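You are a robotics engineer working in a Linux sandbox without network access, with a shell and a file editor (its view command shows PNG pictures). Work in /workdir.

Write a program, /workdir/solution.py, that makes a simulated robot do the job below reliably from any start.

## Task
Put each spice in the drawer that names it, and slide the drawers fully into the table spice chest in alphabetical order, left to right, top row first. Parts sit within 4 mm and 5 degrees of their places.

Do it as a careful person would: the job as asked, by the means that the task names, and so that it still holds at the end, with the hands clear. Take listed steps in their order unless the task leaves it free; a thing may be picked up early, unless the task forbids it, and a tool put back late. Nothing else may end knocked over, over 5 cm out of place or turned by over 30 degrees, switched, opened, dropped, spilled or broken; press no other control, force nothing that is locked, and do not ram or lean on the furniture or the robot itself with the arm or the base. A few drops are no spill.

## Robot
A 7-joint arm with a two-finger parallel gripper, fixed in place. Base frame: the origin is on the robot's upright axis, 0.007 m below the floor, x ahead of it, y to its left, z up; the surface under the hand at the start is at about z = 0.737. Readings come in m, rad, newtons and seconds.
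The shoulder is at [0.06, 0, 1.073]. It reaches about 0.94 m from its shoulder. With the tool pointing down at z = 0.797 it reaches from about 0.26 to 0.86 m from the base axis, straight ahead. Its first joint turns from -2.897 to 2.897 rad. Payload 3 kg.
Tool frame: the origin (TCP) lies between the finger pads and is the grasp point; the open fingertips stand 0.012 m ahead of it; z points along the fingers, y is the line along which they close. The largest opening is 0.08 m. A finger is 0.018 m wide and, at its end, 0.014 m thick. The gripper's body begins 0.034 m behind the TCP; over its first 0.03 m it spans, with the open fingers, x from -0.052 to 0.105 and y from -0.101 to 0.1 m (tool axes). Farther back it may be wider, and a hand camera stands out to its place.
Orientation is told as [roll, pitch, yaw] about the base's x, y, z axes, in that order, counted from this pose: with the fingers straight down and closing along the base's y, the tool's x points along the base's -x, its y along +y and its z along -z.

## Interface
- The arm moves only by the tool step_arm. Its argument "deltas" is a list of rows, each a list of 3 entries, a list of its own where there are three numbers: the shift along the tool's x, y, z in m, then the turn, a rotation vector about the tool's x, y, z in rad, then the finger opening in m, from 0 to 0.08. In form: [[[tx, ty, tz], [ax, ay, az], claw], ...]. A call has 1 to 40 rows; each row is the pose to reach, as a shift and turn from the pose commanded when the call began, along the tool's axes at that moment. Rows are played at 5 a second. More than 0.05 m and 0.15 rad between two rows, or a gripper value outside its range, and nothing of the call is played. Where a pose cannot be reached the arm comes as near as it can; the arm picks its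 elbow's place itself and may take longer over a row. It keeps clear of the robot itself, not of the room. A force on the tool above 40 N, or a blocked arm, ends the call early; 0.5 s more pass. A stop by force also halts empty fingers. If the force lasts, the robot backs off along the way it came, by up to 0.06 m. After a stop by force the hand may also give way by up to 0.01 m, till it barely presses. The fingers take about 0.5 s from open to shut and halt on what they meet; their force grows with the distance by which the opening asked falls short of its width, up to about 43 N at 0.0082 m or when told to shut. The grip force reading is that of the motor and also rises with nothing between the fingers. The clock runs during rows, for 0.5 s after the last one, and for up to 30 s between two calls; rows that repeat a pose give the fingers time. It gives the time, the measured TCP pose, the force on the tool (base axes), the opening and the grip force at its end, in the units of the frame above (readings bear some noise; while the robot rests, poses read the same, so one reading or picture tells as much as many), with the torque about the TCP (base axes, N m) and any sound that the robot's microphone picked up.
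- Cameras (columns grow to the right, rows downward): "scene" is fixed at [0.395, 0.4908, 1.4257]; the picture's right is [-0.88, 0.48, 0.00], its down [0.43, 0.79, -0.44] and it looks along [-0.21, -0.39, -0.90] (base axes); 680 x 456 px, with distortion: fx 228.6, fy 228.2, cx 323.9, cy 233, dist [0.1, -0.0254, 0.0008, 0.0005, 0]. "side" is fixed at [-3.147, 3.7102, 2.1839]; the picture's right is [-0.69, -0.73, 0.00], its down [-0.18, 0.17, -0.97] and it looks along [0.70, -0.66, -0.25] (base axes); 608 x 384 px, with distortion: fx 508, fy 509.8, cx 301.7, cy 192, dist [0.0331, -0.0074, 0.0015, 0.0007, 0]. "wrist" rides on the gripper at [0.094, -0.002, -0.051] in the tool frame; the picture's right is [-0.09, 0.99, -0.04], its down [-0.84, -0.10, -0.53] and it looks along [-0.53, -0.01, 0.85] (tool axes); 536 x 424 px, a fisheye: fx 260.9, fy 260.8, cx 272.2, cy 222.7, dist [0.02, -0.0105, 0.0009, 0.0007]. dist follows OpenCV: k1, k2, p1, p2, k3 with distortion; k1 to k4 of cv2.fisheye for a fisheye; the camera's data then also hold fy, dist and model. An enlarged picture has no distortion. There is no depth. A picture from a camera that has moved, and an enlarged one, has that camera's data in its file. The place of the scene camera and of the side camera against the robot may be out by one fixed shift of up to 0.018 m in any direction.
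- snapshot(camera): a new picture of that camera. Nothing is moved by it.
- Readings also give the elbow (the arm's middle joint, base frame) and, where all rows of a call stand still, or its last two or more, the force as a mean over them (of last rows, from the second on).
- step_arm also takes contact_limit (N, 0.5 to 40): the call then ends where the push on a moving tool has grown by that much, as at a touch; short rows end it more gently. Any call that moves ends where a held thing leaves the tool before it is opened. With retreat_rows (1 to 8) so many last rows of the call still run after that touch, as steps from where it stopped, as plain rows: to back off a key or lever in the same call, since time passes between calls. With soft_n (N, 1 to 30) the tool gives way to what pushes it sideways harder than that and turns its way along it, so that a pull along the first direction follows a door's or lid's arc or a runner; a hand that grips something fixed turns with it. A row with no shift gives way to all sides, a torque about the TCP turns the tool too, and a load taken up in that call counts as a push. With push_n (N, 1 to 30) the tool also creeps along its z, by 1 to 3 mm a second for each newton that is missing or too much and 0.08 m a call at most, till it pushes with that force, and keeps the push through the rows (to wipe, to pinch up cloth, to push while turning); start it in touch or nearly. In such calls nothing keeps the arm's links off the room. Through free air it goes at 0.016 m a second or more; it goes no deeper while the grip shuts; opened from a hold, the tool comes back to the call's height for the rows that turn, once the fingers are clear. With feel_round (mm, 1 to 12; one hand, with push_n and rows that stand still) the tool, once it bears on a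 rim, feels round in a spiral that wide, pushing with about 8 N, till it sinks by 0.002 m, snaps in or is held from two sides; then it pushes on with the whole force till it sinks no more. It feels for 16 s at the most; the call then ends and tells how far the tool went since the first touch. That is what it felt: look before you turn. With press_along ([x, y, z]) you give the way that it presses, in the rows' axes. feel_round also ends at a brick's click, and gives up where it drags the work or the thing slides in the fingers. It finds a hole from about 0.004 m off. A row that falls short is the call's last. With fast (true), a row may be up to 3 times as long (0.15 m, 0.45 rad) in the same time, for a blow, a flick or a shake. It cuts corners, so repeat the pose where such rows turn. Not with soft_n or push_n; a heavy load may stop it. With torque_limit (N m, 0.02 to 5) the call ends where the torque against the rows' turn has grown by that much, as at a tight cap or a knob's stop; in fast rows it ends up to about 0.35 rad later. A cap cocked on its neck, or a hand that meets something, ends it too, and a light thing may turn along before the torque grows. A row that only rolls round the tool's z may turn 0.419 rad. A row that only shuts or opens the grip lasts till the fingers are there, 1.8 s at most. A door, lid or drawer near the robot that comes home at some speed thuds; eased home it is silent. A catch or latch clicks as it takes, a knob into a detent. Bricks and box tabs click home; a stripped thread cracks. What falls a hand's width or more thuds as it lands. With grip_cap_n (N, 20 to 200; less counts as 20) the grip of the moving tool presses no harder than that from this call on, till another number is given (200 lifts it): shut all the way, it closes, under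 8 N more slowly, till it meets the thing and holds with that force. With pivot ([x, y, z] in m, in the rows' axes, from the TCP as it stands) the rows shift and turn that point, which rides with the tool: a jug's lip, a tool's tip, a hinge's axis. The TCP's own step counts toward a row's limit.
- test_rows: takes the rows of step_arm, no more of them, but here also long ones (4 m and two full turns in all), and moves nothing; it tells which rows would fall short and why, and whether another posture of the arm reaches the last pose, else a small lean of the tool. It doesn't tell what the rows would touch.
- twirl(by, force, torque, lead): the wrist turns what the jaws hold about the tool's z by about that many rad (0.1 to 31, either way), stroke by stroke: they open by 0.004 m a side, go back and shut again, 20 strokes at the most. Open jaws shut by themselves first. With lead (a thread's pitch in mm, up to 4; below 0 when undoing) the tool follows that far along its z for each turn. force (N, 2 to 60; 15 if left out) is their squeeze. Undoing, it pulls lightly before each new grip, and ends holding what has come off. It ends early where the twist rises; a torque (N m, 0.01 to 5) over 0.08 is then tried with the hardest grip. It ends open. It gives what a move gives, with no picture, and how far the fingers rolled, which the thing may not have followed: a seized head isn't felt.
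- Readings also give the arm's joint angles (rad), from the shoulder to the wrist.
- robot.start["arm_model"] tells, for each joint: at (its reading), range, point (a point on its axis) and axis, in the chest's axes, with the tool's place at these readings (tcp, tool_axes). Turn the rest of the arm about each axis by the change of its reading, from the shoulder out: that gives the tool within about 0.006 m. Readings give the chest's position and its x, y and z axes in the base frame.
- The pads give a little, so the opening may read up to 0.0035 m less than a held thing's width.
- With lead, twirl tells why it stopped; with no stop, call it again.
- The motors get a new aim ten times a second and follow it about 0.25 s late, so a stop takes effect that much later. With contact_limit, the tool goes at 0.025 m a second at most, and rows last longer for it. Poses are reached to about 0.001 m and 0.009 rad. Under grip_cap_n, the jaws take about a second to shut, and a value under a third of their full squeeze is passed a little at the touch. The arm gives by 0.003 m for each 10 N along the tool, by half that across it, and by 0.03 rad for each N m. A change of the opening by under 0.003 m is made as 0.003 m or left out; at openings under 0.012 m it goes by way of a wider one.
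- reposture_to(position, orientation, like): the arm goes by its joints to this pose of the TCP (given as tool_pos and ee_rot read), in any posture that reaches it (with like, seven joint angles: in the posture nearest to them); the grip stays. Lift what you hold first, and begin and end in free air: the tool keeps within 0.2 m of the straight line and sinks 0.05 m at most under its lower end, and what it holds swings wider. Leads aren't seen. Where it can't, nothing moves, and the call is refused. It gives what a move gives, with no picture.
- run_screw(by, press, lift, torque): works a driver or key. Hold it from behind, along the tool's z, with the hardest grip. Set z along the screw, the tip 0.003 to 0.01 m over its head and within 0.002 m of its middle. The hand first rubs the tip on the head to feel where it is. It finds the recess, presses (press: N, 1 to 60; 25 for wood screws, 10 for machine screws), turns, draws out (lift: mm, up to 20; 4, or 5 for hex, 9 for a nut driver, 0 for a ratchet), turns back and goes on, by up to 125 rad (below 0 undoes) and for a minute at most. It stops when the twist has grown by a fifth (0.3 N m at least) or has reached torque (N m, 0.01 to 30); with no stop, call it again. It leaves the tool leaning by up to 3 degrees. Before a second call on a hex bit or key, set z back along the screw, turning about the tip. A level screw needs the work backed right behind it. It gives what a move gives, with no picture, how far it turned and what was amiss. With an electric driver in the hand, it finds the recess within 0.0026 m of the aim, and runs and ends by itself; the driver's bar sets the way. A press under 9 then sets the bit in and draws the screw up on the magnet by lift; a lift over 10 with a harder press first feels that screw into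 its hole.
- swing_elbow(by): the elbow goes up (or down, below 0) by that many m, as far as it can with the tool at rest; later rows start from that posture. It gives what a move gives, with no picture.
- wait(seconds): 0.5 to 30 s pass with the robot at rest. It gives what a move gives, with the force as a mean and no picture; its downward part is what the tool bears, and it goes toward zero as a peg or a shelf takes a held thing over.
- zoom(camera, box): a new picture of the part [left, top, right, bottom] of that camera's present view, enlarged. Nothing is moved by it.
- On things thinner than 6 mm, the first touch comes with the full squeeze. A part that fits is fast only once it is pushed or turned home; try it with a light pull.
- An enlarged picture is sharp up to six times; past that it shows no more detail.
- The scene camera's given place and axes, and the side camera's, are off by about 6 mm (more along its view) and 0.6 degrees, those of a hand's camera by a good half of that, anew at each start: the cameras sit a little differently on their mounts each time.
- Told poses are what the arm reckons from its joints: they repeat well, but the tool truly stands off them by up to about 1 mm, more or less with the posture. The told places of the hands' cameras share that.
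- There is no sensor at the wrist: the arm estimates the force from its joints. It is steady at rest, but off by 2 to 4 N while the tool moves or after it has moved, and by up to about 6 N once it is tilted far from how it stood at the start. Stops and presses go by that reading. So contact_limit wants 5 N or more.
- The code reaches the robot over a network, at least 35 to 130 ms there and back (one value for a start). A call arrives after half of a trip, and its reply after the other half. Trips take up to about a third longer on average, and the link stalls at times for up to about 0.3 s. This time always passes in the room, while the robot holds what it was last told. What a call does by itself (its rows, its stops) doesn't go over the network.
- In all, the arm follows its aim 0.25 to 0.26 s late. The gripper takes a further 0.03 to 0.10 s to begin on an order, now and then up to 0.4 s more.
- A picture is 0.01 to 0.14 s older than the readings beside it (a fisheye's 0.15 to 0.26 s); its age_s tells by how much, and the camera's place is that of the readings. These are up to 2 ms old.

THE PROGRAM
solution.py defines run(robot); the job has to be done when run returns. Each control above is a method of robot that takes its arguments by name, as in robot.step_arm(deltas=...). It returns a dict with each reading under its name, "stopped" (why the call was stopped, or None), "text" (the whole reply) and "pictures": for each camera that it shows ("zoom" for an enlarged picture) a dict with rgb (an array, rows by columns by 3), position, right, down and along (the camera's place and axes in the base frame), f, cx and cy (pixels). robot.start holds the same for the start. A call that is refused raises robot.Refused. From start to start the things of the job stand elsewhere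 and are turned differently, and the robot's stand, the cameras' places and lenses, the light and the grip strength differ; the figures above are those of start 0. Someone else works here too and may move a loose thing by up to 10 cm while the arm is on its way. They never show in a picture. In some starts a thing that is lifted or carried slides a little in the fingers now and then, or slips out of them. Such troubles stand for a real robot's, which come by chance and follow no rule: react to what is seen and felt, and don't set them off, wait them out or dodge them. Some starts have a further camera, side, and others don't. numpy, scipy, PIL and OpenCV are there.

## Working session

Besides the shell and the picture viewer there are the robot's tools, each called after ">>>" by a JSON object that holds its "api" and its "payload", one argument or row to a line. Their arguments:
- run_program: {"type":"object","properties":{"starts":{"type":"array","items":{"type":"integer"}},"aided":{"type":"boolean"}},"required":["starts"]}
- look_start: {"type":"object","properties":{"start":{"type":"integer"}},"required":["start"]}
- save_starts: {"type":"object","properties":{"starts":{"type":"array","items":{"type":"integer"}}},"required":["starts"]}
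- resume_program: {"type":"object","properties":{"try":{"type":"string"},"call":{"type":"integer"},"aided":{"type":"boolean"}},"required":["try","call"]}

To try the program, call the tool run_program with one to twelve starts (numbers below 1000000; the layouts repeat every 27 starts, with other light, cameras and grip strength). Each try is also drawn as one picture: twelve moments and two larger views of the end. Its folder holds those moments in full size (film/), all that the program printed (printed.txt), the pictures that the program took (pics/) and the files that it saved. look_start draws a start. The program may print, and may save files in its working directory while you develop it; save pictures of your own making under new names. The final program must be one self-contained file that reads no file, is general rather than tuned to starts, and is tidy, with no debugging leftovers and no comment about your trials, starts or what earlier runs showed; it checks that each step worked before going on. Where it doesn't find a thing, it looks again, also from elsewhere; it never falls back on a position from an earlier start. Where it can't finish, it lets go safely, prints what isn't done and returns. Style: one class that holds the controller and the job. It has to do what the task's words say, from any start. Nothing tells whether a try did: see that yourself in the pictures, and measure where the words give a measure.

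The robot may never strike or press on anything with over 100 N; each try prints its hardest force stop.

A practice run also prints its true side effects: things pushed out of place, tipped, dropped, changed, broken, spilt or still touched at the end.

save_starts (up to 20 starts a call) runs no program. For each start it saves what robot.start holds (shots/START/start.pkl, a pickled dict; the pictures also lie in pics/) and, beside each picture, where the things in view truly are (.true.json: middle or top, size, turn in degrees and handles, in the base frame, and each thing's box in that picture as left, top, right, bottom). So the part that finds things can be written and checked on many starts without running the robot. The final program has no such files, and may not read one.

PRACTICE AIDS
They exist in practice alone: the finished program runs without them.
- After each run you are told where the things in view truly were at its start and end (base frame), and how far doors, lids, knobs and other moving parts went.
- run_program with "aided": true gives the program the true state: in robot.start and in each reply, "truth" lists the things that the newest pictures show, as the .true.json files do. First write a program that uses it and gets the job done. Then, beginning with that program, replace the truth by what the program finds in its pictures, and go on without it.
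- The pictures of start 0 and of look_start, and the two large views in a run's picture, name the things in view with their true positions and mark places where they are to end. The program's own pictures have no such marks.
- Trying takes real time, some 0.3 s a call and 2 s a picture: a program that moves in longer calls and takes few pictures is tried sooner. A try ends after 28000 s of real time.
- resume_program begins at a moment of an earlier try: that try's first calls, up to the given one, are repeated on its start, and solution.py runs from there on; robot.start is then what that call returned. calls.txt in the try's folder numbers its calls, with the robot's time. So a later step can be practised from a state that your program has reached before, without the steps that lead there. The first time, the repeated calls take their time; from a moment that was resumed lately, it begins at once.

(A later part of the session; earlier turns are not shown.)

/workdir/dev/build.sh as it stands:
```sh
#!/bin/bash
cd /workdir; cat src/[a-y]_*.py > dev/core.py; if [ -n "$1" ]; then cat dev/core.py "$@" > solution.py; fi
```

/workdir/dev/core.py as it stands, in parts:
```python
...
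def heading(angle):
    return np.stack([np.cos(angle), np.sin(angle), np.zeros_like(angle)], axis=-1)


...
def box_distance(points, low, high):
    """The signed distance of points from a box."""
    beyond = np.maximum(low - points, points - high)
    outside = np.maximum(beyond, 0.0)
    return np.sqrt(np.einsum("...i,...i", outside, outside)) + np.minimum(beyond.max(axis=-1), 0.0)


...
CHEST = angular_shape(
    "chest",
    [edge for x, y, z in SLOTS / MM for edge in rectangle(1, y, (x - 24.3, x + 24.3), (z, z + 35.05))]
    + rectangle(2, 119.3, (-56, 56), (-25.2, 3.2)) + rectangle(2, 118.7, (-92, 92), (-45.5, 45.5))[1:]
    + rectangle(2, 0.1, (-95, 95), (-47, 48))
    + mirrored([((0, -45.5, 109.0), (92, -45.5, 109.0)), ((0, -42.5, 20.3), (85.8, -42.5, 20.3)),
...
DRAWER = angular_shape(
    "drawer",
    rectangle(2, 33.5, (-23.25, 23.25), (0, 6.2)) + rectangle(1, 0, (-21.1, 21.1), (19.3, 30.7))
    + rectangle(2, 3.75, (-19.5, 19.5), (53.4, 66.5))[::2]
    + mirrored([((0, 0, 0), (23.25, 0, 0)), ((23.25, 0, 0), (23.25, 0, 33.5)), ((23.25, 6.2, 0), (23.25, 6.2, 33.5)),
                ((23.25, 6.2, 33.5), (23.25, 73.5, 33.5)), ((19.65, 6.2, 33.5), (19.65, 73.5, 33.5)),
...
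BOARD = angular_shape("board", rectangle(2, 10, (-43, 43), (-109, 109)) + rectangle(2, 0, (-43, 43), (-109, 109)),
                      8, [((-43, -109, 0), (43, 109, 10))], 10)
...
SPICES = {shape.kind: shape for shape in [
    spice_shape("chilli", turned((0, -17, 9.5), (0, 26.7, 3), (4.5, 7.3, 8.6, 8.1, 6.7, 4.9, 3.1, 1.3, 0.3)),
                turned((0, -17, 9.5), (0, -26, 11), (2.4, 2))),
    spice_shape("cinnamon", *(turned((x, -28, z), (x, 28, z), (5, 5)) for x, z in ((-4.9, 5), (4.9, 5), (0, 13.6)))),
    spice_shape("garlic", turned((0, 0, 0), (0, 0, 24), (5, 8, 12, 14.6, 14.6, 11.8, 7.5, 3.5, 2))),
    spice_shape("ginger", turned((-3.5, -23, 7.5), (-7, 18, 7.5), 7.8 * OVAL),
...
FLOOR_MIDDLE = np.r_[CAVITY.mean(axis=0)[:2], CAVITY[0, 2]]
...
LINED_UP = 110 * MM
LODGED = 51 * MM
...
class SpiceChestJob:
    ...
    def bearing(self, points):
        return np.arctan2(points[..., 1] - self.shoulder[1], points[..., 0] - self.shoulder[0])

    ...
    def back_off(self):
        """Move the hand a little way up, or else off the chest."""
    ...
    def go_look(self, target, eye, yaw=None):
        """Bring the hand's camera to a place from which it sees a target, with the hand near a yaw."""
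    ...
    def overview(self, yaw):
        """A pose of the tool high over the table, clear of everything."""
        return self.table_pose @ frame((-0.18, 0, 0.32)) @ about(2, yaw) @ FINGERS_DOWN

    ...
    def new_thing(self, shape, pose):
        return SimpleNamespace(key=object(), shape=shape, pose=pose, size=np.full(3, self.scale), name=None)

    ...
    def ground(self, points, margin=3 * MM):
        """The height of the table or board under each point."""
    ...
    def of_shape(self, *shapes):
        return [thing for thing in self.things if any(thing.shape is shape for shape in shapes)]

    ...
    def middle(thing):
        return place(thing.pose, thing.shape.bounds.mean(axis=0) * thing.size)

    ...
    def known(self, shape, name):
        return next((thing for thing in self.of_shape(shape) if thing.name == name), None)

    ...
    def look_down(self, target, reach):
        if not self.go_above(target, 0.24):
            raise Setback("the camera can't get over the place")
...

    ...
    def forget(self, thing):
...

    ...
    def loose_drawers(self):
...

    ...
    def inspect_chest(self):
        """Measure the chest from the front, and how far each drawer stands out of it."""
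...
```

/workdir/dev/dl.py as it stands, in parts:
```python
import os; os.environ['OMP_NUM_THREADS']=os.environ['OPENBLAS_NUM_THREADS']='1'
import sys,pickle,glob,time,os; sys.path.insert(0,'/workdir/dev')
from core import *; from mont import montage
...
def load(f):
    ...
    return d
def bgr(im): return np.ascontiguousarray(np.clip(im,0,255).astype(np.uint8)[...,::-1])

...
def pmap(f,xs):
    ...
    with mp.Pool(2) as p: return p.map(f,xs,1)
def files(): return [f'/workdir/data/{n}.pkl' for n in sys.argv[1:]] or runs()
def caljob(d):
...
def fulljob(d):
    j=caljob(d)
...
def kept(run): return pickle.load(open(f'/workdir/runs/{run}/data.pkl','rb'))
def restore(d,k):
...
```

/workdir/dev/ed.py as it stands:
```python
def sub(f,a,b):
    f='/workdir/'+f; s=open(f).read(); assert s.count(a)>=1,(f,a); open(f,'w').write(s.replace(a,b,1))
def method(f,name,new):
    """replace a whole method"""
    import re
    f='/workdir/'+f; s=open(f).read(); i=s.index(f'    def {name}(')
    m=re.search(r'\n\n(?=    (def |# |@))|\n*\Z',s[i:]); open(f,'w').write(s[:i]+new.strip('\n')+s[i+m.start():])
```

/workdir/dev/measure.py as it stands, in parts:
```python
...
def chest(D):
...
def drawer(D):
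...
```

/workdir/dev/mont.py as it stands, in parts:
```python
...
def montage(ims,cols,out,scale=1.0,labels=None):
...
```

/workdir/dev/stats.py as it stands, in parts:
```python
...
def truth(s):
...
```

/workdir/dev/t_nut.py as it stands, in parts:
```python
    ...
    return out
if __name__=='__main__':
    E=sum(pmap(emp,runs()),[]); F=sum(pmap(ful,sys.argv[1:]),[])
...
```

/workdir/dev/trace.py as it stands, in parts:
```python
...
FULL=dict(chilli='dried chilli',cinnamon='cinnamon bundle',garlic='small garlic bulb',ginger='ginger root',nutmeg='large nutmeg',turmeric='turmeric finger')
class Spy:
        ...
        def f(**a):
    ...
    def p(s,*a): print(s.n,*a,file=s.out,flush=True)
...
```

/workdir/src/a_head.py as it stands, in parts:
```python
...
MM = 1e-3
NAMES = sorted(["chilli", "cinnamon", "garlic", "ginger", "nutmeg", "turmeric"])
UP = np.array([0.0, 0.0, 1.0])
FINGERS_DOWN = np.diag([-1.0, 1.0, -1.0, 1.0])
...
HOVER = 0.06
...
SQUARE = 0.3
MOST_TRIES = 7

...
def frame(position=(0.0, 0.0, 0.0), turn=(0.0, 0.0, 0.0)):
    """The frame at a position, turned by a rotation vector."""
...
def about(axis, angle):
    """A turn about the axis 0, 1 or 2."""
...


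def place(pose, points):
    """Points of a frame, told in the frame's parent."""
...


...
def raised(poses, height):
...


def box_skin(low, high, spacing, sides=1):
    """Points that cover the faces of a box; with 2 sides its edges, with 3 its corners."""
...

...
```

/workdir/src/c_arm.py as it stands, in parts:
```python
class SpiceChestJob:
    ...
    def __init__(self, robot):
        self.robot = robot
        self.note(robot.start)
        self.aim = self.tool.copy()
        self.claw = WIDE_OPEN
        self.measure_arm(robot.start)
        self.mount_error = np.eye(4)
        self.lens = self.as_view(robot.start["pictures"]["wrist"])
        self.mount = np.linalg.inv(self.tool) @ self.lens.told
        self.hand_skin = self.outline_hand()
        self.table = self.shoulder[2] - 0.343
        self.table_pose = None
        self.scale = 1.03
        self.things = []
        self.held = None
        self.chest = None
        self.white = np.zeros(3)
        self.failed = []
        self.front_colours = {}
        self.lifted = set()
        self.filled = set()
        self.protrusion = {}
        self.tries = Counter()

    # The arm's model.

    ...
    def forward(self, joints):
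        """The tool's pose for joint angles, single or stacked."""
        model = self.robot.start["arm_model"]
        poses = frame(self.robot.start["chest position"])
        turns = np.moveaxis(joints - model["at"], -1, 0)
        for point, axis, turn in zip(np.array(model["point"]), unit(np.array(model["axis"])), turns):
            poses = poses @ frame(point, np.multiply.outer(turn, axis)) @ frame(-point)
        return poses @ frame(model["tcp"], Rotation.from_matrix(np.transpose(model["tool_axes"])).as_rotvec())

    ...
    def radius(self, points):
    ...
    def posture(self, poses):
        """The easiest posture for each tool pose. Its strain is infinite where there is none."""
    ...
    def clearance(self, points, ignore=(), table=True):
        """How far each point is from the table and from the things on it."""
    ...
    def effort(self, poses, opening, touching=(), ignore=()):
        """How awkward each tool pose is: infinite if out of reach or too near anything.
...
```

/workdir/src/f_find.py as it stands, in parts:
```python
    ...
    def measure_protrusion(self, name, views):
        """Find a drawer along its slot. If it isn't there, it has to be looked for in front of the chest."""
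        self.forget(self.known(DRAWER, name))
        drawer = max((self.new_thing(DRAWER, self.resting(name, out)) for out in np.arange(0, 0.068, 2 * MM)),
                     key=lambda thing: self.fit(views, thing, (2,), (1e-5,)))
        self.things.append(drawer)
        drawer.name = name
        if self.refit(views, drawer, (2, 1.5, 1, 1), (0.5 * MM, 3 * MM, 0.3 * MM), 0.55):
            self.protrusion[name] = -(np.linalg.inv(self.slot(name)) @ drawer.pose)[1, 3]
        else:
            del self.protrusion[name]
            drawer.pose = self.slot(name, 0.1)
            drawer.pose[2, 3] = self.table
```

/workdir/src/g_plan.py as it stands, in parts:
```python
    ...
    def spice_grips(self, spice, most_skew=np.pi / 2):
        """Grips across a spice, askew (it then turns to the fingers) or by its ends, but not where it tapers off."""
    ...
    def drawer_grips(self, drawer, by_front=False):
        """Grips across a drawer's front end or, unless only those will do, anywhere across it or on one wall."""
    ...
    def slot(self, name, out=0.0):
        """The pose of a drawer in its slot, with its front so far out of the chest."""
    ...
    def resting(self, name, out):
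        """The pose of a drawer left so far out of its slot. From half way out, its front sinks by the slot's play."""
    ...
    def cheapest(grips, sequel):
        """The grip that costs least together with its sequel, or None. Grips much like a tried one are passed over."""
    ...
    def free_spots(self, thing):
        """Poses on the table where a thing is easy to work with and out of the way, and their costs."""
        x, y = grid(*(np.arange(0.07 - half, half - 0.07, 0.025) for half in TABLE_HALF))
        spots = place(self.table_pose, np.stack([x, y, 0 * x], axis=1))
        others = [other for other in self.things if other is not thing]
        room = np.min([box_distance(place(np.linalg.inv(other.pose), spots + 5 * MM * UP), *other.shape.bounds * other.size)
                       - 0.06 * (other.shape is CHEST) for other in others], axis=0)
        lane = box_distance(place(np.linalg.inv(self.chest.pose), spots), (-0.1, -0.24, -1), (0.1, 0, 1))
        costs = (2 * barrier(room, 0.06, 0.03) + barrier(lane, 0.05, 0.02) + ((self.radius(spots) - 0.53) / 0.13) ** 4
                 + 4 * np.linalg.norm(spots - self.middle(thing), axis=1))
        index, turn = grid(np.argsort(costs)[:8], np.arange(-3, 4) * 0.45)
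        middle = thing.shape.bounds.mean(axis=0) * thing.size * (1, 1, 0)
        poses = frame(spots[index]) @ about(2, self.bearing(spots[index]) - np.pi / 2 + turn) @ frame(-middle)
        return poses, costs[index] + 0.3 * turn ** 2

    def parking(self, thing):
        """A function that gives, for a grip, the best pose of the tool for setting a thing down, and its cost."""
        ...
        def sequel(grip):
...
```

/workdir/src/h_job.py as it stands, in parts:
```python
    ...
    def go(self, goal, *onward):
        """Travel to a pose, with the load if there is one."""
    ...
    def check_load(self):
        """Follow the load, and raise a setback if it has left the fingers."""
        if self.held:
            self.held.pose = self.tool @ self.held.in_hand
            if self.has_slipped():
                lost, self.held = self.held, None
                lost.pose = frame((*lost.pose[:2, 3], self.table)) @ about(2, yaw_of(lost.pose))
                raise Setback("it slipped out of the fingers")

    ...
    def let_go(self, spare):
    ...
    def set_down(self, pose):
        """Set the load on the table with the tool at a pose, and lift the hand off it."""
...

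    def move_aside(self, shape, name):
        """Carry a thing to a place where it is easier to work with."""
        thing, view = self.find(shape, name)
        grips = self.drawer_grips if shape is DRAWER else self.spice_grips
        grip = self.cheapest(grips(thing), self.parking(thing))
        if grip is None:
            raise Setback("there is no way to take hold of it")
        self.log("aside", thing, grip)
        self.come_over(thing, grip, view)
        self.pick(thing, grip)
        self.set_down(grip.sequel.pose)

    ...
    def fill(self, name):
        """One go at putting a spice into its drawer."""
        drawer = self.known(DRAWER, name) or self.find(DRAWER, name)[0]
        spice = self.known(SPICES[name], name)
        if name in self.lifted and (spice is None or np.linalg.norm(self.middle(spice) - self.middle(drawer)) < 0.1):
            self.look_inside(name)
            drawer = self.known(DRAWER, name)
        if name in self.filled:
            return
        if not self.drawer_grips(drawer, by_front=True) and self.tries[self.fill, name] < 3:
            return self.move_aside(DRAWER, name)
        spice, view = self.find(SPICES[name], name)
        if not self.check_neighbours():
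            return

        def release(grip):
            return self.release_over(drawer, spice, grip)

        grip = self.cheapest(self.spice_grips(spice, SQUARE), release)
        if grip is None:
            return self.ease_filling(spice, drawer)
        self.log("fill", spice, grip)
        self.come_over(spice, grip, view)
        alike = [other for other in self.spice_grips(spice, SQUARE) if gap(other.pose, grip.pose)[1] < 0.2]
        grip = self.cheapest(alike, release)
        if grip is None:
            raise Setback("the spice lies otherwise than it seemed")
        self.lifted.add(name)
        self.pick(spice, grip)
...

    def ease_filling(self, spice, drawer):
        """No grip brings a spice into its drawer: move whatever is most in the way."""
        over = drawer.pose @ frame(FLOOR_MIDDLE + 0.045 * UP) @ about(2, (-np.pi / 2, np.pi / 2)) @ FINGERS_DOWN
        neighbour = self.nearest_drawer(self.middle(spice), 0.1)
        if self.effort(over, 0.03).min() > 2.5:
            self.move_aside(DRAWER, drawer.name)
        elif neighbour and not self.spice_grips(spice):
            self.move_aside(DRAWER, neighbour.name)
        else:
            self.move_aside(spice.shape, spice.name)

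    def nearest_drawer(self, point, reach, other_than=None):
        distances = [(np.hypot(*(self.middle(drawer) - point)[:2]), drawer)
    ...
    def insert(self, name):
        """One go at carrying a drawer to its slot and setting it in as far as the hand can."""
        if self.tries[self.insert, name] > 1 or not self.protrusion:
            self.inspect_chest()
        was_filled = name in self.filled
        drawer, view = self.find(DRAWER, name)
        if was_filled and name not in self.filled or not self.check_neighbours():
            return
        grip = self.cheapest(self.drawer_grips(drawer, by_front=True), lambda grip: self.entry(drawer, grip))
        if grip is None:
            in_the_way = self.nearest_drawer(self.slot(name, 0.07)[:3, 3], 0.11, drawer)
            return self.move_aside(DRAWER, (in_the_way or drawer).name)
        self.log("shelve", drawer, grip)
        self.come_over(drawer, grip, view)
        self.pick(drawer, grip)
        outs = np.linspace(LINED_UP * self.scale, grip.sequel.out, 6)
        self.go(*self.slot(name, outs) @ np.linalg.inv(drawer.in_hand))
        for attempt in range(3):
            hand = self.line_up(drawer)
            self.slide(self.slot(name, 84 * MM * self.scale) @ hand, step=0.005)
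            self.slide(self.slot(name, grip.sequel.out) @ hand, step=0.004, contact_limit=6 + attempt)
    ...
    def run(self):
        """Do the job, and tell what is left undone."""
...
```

```bash
cd /workdir && cat > /tmp/e.py <<'EOF'
import sys; sys.path.insert(0,'dev')
from ed import *
method('src/h_job.py','move_aside','''
    def move_aside(self, *suspects):
        """Carry a thing to where it is easier to work with: the first of the suspects that were tried least."""
        thing = min(filter(None, suspects), key=lambda suspect: self.moves[suspect.shape.kind, suspect.name])
        thing, view = self.find(thing.shape, thing.name)
        grips = self.drawer_grips if thing.shape is DRAWER else self.spice_grips
        grip = self.cheapest(grips(thing), self.parking(thing))
        if grip:
            self.log("aside", thing, grip)
            self.come_over(thing, grip, view)
            self.pick(thing, grip)
            self.set_down(grip.sequel.pose)
        self.moves[thing.shape.kind, thing.name] += 1
''')
method('src/h_job.py','ease_filling','''
    def ease_filling(self, spice, drawer):
        """No grip brings a spice into its drawer: move whatever is most in the way."""
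        over = frame(FLOOR_MIDDLE * self.scale + 0.06 * UP) @ about(2, (-np.pi / 2, np.pi / 2)) @ FINGERS_DOWN
        neighbours = self.drawers_near(self.middle(spice), 0.13)
        if self.effort(drawer.pose @ over, 0.03).min() > 2.5:
            self.move_aside(drawer, spice, *neighbours)
        elif self.spice_grips(spice):
            self.move_aside(spice, drawer, *neighbours)
        else:
            self.move_aside(*neighbours, spice)
''')
method('src/h_job.py','nearest_drawer','''
    def drawers_near(self, point, reach):
        """The loose drawers within reach of a point, the nearest first."""
        def distance(drawer):
            return np.hypot(*(self.middle(drawer) - point)[:2])

        return sorted((drawer for drawer in self.loose_drawers() if distance(drawer) < reach), key=distance)
''')
sub('src/h_job.py','''            in_the_way = self.nearest_drawer(self.slot(name, 0.07)[:3, 3], 0.11, drawer)
            return self.move_aside(DRAWER, (in_the_way or drawer).name)
''','''            in_the_way = [other for other in self.drawers_near(self.slot(name, 0.07)[:3, 3], 0.11) if other is not drawer]
            suspects = (*in_the_way, drawer) if self.is_barred(drawer) else (drawer, *in_the_way)
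            return self.move_aside(*suspects, *self.drawers_near(self.middle(drawer), 0.13))
''')
method('src/g_plan.py','entry','''
    def is_barred(self, drawer):
        """Whether another loose drawer stands in a drawer's way into its slot."""
        way = self.slot(drawer.name, np.linspace(LINED_UP, LODGED, 4) * self.scale)
        body = place(way, box_skin(*DRAWER.bounds * self.scale, 0.01))
        ignore = [thing for thing in self.things if thing is drawer or thing not in self.loose_drawers()]
        return self.clearance(body, ignore, table=False).min() < 8 * MM

    def entry(self, drawer, grip):
        """How far a drawer in a grip stays out of its slot when the hand can go no farther, and the cost of that."""
        outs = np.array([LINED_UP / MM, 90, 70, 50, 45, 40, 35, 30]) * MM * self.scale
        poses = self.slot(drawer.name, outs) @ np.linalg.inv(grip.in_hand)
        costs = np.maximum.accumulate(self.effort(poses, grip.width + 8 * MM, ignore=[drawer])) + 50 * (outs - outs[-1])
        costs[(outs > LODGED * self.scale) | self.is_barred(drawer)] = np.inf
        return SimpleNamespace(out=outs[costs.argmin()], cost=costs.min())
''')
sub('src/h_job.py','''        if not self.drawer_grips(drawer, by_front=True) and self.tries[self.fill, name] < 3:
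            return self.move_aside(DRAWER, name)
''','''        if not self.drawer_grips(drawer, by_front=True) and not self.moves[DRAWER.kind, name]:
            return self.move_aside(drawer)
''')
sub('src/c_arm.py','        self.tries = Counter()\n','        self.tries = Counter()\n        self.moves = Counter()\n')
sub('src/a_head.py','MOST_TRIES = 7','MOST_TRIES = 9')
EOF
python /tmp/e.py; dev/build.sh dev/trace.py
cat > dev/mock.py <<'EOF'
"""kinematic dry run of the planner on shuffled layouts"""
from dl import *
T=pickle.load(open('/workdir/dev/truths.pkl','rb'))
class R:
    class Refused(Exception): pass
    def __init__(s,st): s.start=st
class Sim(SpiceChestJob):
    def look_round(s): s.aim=s.tool=s.overview(0); s.sync()
    def sync(s): s.reply={'stopped':None,'joint angles':[0]*6+[s.posture(s.aim[None]).roll[0]]}
    def log(s,tag,t,x=None):
        if tag in('aside',): s.L.append(f"{tag}:{t.name[:3]}{'D'*(t.shape is DRAWER)}")
        if tag in('aside','fill','shelve'): s.g=x
    def play(s,poses,**o): s.aim=s.tool=poses[-1]; s.sync(); return True
    def in_reach(s,w): return True
    def unwind(s): s.look_round()
    def pick(s,t,g): s.g=g; super().pick(t,g)
    def set_claw(s,o,rows=2,**k): s.claw=o; s.opening=o or (s.g.width if rows==3 else 0)
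    def close_up(s,*a): return None
    def covered(s,*a): return None
    def refit(s,*a): return True
    def check_neighbours(s): return True
    def find(s,shape,name):
        t=s.known(shape,name); s.opening=s.claw if not s.held else s.opening; s.look_down(s.middle(t),.07); return t,None
    def come_over(s,t,g,v): s.claw=s.opening=g.opening; s.go(raised(g.pose,HOVER),g.pose)
    def look_inside(s,name):
        d,_=s.find(DRAWER,name); sp=s.known(SPICES[name],name)
        if np.hypot(*(s.middle(sp)-place(d.pose,FLOOR_MIDDLE))[:2])<.01: s.filled.add(name); s.forget(sp)
    def line_up(s,d): return np.linalg.inv(d.in_hand)
    def measure_protrusion(s,name,views):
        if len(views)<2: s.L.append(f'views{len(views)}')
        s.known(DRAWER,name).pose=s.resting(name,s.protrusion[name])
    def push_home(s,name):
        ic=s.inspect_chest; s.inspect_chest=lambda:0
        try: super().push_home(name)
        finally: del s.inspect_chest
        s.protrusion[name]=0; s.inspect_chest()
    def recover(s):
        import traceback
        e=sys.exc_info(); tb=traceback.extract_tb(e[2]); s.L.append(f"!{str(e[1])[:22]}@{'/'.join(f.name for f in tb[1:])}:{tb[-2].lineno}"); super().recover()
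def layout(seed):
    rng=np.random.default_rng(seed); n=seed%27
    d=pickle.load(open(f'/workdir/data/{n}.pkl','rb')); d['n']=str(n); b=fulljob(d)
    j=Sim(R(d['start'])); j.L=[]
    for k in('scale','table','table_pose','chest'): setattr(j,k,getattr(b,k))
    j.things=b.of_shape(CHEST,BOARD); tr=T[n]
    j.chest.pose=j.chest.pose@frame((*rng.uniform(-.02,.02,2),0),(0,0,rng.uniform(-.1,.1)))
    spots=[(DRAWER,a,tr[f'{c} spice drawer']) for a,c in zip(NAMES,rng.permutation(NAMES))]+[(SPICES[a],a,tr[FULL[c]]) for a,c in zip(NAMES,rng.permutation(NAMES))]
    for shape,name,t in spots:
        for k in range(500):
            c=np.r_[t['centre'][:2]+rng.normal(size=2)*(.015+k*.0003),j.table]
            th=j.new_thing(shape,frame(c)@about(2,rng.uniform(0,7))@frame(-shape.bounds.mean(0)*(1,1,0))); th.name=name
            P=place(th.pose,box_skin(*shape.bounds*j.scale,.006)); g=j.ground(P,0)
            if j.radius(c)>(.85 if shape is DRAWER else .876) or np.ptp(g)>0 or shape is DRAWER and g[0]>j.table: continue
            if j.clearance(P,j.of_shape(BOARD),table=False).min()<.012: continue
            th.pose[2,3]=g[0]; j.things.append(th); break
    return j
def one(seed):
    import io,contextlib
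    t0=time.process_time(); j=layout(seed); o=io.StringIO()
    with contextlib.redirect_stdout(o):
        try: j.run()
        except Exception as e:
            import traceback; print('Not',traceback.format_exc().replace('\n',' ')[-500:])
    print(seed,round(time.process_time()-t0),' '.join(j.L)[:700],[l for l in o.getvalue().split('\n') if l[:3] in('Not','Sto')] or '',flush=True)
if __name__=='__main__':
    a=[int(x) for x in sys.argv[1:]]; pmap(one,range(*a) if len(a)==2 else a)
EOF
timeout 560 python dev/mock.py 0 20
```

```text
1 64  
0 78  
2 94 aside:cinD aside:turD 
3 88 aside:turD 
4 65  
5 98 aside:cin 
6 100 aside:ginD 
7 97 aside:turD aside:ginD 
8 106  
9 83 aside:turD aside:chiD 
10 87 aside:nutD 
11 84  
```

```bash
cd /workdir && cat > /tmp/e.py <<'EOF'
import sys; sys.path.insert(0,'dev')
from ed import *
sub('src/h_job.py','''                lost, self.held = self.held, None
''','''                lost, self.held = self.held, None
                self.filled.discard(lost.name)
''')
sub('src/f_find.py','''            del self.protrusion[name]
''','''            del self.protrusion[name]
            self.filled.discard(name)
''')
sub('dev/mock.py','''    def play(s,poses,**o): s.aim''','''    ov=None
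    def play(s,poses,**o):
        if s.held and len(poses)>1:
            s.ov=s.ov or Counter(); kind='D' if s.held.shape is DRAWER else 's'
            P=place(poses@s.held.in_hand,box_skin(*s.held.shape.bounds*s.scale,.012)); s.ov[kind]+=len(P)
            for t in s.of_shape(CHEST,DRAWER,BOARD):
                if t.name!=s.held.name and 'contact_limit' not in o:
                    s.ov[kind+t.shape.kind[0]]+=int((box_distance(place(np.linalg.inv(t.pose),P)[...,:2],*(t.shape.bounds*t.size)[:,:2]).min(1)<0).sum())
        s.aim''')
sub('dev/mock.py',"' '.join(j.L)[:700],","' '.join(j.L)[:700],' '.join(f'{k}{v}' for k,v in sorted((j.ov or {}).items()) if v),")
EOF
python /tmp/e.py; dev/build.sh dev/trace.py; mkdir -p /tmp/mk && cp dev/{mock,dl,core,mont}.py /tmp/mk/ && sed -i "s#/workdir/dev')#/tmp/mk')#" /tmp/mk/dl.py && (cd /tmp/mk; setsid nohup nice -n 19 python mock.py 12 100 > /tmp/mk/out1.txt 2>&1 &)
cat > dev/drop.py <<'EOF'

class Drop(Dev):
    def run(s):
        s.look_round(); rng=np.random.default_rng(int(s.table*1e6)); modes=['board','edge','drawer','high','mouth','drawer']
        for name,mode in zip(NAMES,rng.permutation(modes)):
            try:
                d,v=s.find(DRAWER,name); G=s.drawer_grips(d,by_front=True)
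                for k in range(40):
                    yaw=about(2,rng.uniform(0,7))@frame((0,-.04,0)); b=s.of_shape(BOARD)[k%2]
                    if mode=='board': P=b.pose@frame((0,rng.uniform(-.05,.05),.035))@yaw
                    elif mode=='edge': P=b.pose@frame((rng.choice([-1,1])*rng.uniform(.045,.07),rng.uniform(-.05,.05),.035))@yaw
                    elif mode=='drawer':
                        o=[x for x in s.loose_drawers() if x is not d and x.name>name] or [x for x in s.loose_drawers() if x is not d]; o=o[k%len(o)]
                        P=frame(s.middle(o)+.035*UP+heading(rng.uniform(0,7))*rng.uniform(.02,.05))@yaw
                    elif mode=='high': P=s.slot(NAMES[k%3],.11)
                    else: P=s.slot(NAMES[k%3],.082*s.scale)
                    g=s.cheapest(G,lambda g:SimpleNamespace(cost=s.effort((P@np.linalg.inv(g.in_hand))[None],.06,ignore=[d])[0]))
                    if g: break
                s.come_over(d,g,v); s.pick(d,g); s.go(P@np.linalg.inv(g.in_hand)); s.let_go(.014); s.back_off()
                last=s.middle(d); last[2]=s.table+.02; V=[]
                for off in (0*UP,*(.09*heading(s.bearing(last)+a) for a in (1.9,-1.9))):
                    if s.go_look(last,last+.24*UP+off): V.append(s.close_up(last,.11))
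                s.log('drop',d,V); s.robot.p(mode)
                t=s.robot.truth[f'{name} spice drawer']; d.pose=frame(t['centre'])@about(2,np.radians(t['yaw']))@frame((0,-.032,-.017))
            except Setback as e: s.recover()
Dev=Drop
EOF
dev/build.sh dev/trace.py dev/drop.py
```

```text
(no output)
```

>>> {"api": "run_program", "payload": {
  "starts": [22,16,13],
  "aided": true
}}

```text
start 22: the program crashed; ended at 309 s after 214 calls; force stops 0; side effects: none; picture: runs/019_start22/film.png
truly, at the start (base frame, m): chilli spice drawer middle [0.436, 0.321, 0.755], turned -172.0 degrees; dried chilli middle [0.765, 0.272, 0.755], turned -73.0 degrees; cinnamon spice drawer middle [0.598, 0.357, 0.755], turned 1.0 degrees; cinnamon bundle middle [0.815, -0.177, 0.747], turned 42.0 degrees; garlic spice drawer middle [0.594, -0.436, 0.755], turned 105.0 degrees; small garlic bulb middle [0.708, -0.327, 0.751], turned -75.0 degrees; ginger spice drawer middle [0.537, 0.031, 0.755], turned -132.0 degrees; ginger root middle [0.5, 0.13, 0.746], turned 73.0 degrees; nutmeg spice drawer middle [0.521, -0.177, 0.755], turned 81.0 degrees; large nutmeg middle [0.563, 0.474, 0.747], turned -1.0 degrees; turmeric spice drawer middle [0.525, 0.185, 0.755], turned 66.0 degrees; turmeric finger middle [0.627, -0.082, 0.745], turned 110.0 degrees; table spice chest middle [0.73, 0.029, 0.8], turned -43.0 degrees
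truly, at the end (base frame, m): chilli spice drawer middle [0.838, 0.268, 0.762], turned -6.0 degrees; dried chilli middle [0.765, 0.272, 0.755], turned -73.0 degrees; cinnamon spice drawer middle [0.605, -0.02, 0.755], turned -43.0 degrees; garlic spice drawer middle [0.502, 0.206, 0.79], turned -62.0 degrees; ginger spice drawer middle [0.62, -0.005, 0.791], turned -43.0 degrees; ginger root middle [0.5, 0.13, 0.746], turned 73.0 degrees; nutmeg spice drawer middle [0.425, 0.376, 0.755], turned -50.0 degrees; large nutmeg middle [0.563, 0.474, 0.747], turned -1.0 degrees; turmeric spice drawer middle [0.525, 0.185, 0.755], turned 66.0 degrees; turmeric finger middle [0.627, -0.082, 0.745], turned 110.0 degrees; table spice chest middle [0.73, 0.029, 0.8], turned -43.0 degrees; oak spice board middle [0.773, 0.251, 0.743], turned -92.0 degrees
cpu 16
Traceback (most recent call last):
  File "solution.py", line 1752, in run
    try: j.run()
         ~~~~~^^
  File "solution.py", line 1773, in run
    s.come_over(d,g,v); s.pick(d,g); s.go(P@np.linalg.inv(g.in_hand)); s.let_go(.014); s.back_off()
    ~~~~~~~~~~~^^^^^^^
  File "solution.py", line 1415, in come_over
    self.claw = grip.opening
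                ^^^^^^^^^^^^
AttributeError: 'NoneType' object has no attribute 'opening'

start 16: the program crashed; ended at 269 s after 208 calls; force stops 0; side effects: none; picture: runs/019_start16/film.png
truly, at the start (base frame, m): chilli spice drawer middle [0.546, 0.534, 0.744], turned -152.0 degrees; dried chilli middle [0.733, 0.37, 0.744], turned -90.0 degrees; cinnamon spice drawer middle [0.517, 0.287, 0.744], turned 162.0 degrees; cinnamon bundle middle [0.792, -0.158, 0.746], turned 49.0 degrees; garlic spice drawer middle [0.619, 0.397, 0.744], turned 26.0 degrees; small garlic bulb middle [0.543, 0.206, 0.74], turned -94.0 degrees; ginger spice drawer middle [0.492, -0.16, 0.744], turned -78.0 degrees; ginger root middle [0.821, 0.351, 0.734], turned -43.0 degrees; nutmeg spice drawer middle [0.618, -0.099, 0.744], turned -34.0 degrees; large nutmeg middle [0.645, 0.553, 0.736], turned -158.0 degrees; turmeric spice drawer middle [0.46, 0.089, 0.744], turned -143.0 degrees; turmeric finger middle [0.711, -0.289, 0.734], turned 131.0 degrees; table spice chest middle [0.725, 0.119, 0.788], turned -140.0 degrees
truly, at the end (base frame, m): chilli spice drawer middle [0.702, 0.241, 0.755], turned -115.0 degrees; dried chilli middle [0.708, 0.401, 0.744], turned -148.0 degrees; cinnamon spice drawer middle [0.522, 0.164, 0.744], turned 41.0 degrees; garlic spice drawer middle [0.651, 0.203, 0.744], turned -120.0 degrees; small garlic bulb middle [0.548, 0.209, 0.74], turned -86.0 degrees; ginger spice drawer middle [0.776, 0.36, 0.757], turned -55.0 degrees; nutmeg spice drawer middle [0.483, 0.125, 0.779], turned -1.0 degrees; large nutmeg middle [0.645, 0.553, 0.736], turned -158.0 degrees; turmeric spice drawer middle [0.46,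 0.089, 0.744], turned -143.0 degrees; turmeric finger middle [0.711, -0.289, 0.734], turned 131.0 degrees; table spice chest middle [0.725, 0.119, 0.788], turned -140.0 degrees; oak spice board middle [0.718, 0.389, 0.732], turned -91.0 degrees; beech spice board middle [0.83, -0.158, 0.732], turned -154.0 degrees
cpu 15
Traceback (most recent call last):
  File "solution.py", line 1752, in run
    try: j.run()
         ~~~~~^^
  File "solution.py", line 1773, in run
    s.come_over(d,g,v); s.pick(d,g); s.go(P@np.linalg.inv(g.in_hand)); s.let_go(.014); s.back_off()
    ~~~~~~~~~~~^^^^^^^
  File "solution.py", line 1415, in come_over
    self.claw = grip.opening
                ^^^^^^^^^^^^
AttributeError: 'NoneType' object has no attribute 'opening'

start 13: the program ran to its end; ended at 289 s after 215 calls; force stops 0; side effects: none; picture: runs/019_start13/film.png
truly, at the start (base frame, m): chilli spice drawer middle [0.508, -0.276, 0.745], turned -23.0 degrees; dried chilli middle [0.764, 0.382, 0.746], turned 131.0 degrees; cinnamon spice drawer middle [0.553, 0.539, 0.745], turned -110.0 degrees; cinnamon bundle middle [0.797, 0.021, 0.736], turned 67.0 degrees; garlic spice drawer middle [0.564, 0.025, 0.745], turned -162.0 degrees; small garlic bulb middle [0.648, -0.29, 0.741], turned -128.0 degrees; ginger spice drawer middle [0.484, 0.135, 0.745], turned -124.0 degrees; ginger root middle [0.597, 0.319, 0.736], turned -58.0 degrees; nutmeg spice drawer middle [0.558, 0.451, 0.745], turned -139.0 degrees; large nutmeg middle [0.49, 0.209, 0.737], turned -66.0 degrees; turmeric spice drawer middle [0.458, -0.051, 0.745], turned -48.0 degrees; turmeric finger middle [0.612, 0.094, 0.735], turned 167.0 degrees
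truly, at the end (base frame, m): chilli spice drawer middle [0.46, -0.194, 0.745], turned -24.0 degrees; dried chilli middle [0.764, 0.382, 0.746], turned 131.0 degrees; cinnamon spice drawer middle [0.576, 0.119, 0.745], turned -55.0 degrees; cinnamon bundle middle [0.797, 0.021, 0.736], turned 67.0 degrees; garlic spice drawer middle [0.62, 0.493, 0.745], turned -60.0 degrees; small garlic bulb middle [0.648, -0.29, 0.741], turned -128.0 degrees; ginger spice drawer middle [0.401, 0.289, 0.745], turned 108.0 degrees; ginger root middle [0.597, 0.319, 0.736], turned -58.0 degrees; nutmeg spice drawer middle [0.507, 0.156, 0.745], turned -62.0 degrees; large nutmeg middle [0.49, 0.209, 0.737], turned -66.0 degrees; turmeric spice drawer middle [0.664, 0.403, 0.751], turned 174.0 degrees; turmeric finger middle [0.614, 0.088, 0.735], turned 151.0 degrees; oak spice board middle [0.76, 0.388, 0.734], turned -117.0 degrees; table spice chest middle [0.697, 0.151, 0.787], turned -45.0 degrees
cpu 15
```

```bash
cd /workdir && cat > dev/t8.py <<'EOF'
from dl import *
ims=[];L=[]
for run in sorted(glob.glob('/workdir/runs/019*')):
    d=kept(os.path.basename(run))
    for k in d['kept']:
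        if k['tag']=='drop':
            j,t,V=restore(d,k); tr=k['truth'][f"{k['name']} spice drawer"]
            ims.append(bgr(V[0].rgb)); L.append(f"{run[-2:]} {k['name']} tilt{tr['tilt']} z{(tr['centre'][2]-j.table)*1000:.0f} off{np.hypot(*(j.middle(t)-tr['centre'])[:2])*1000:.0f}")
montage(ims,6,'/workdir/view/a.png',.45,L)
EOF
python dev/t8.py; cat /tmp/mk/out1.txt
```

```text
bash: line 223: setsid: command not found
```

View /workdir/view/a.png

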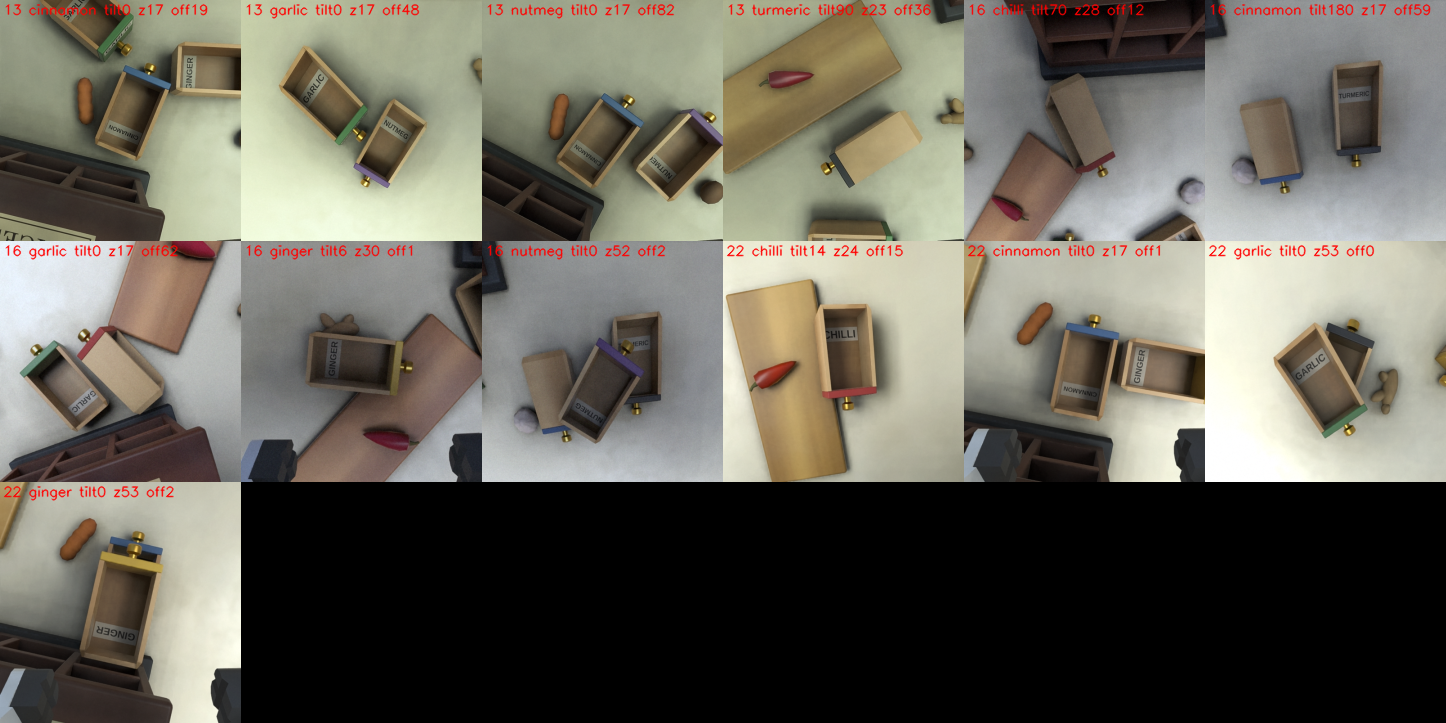

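```bash
cd /workdir && dev/build.sh dev/trace.py; cd /tmp/mk; nohup nice -n 19 python mock.py 12 100 > /tmp/mk/out1.txt 2>&1 &
sleep 500; cat /tmp/mk/out1.txt
```

```text
13 85 aside:nutD aside:turD D472 Dd58 s261 sb14 sd12 
12 92 aside:chi aside:nutD D388 Dd24 s308 sb25 sc2 sd6 
15 73 aside:turD D424 Dd41 s256 sb43 sc5 sd4 
14 107 aside:cinD aside:garD D422 Db2 Dd13 s296 sb53 
16 100 aside:nutD D398 Db39 Dd28 s289 sb28 sd24 
17 77 aside:nutD !the arm did not get th@push_home/push_home/go:1678 D383 Dd18 s300 sb46 sd15 
18 76  D328 Dd12 s352 sb16 sd15 
19 86 aside:turD D368 Db11 Dd16 s317 sb37 sd6 
20 55 aside:garD aside:ginD D396 Dd25 s305 sb39 sd4 
21 91 aside:cinD D381 Dd38 s306 sb23 sd11 
22 93 aside:cinD D507 Db18 Dd16 s295 sb24 
```

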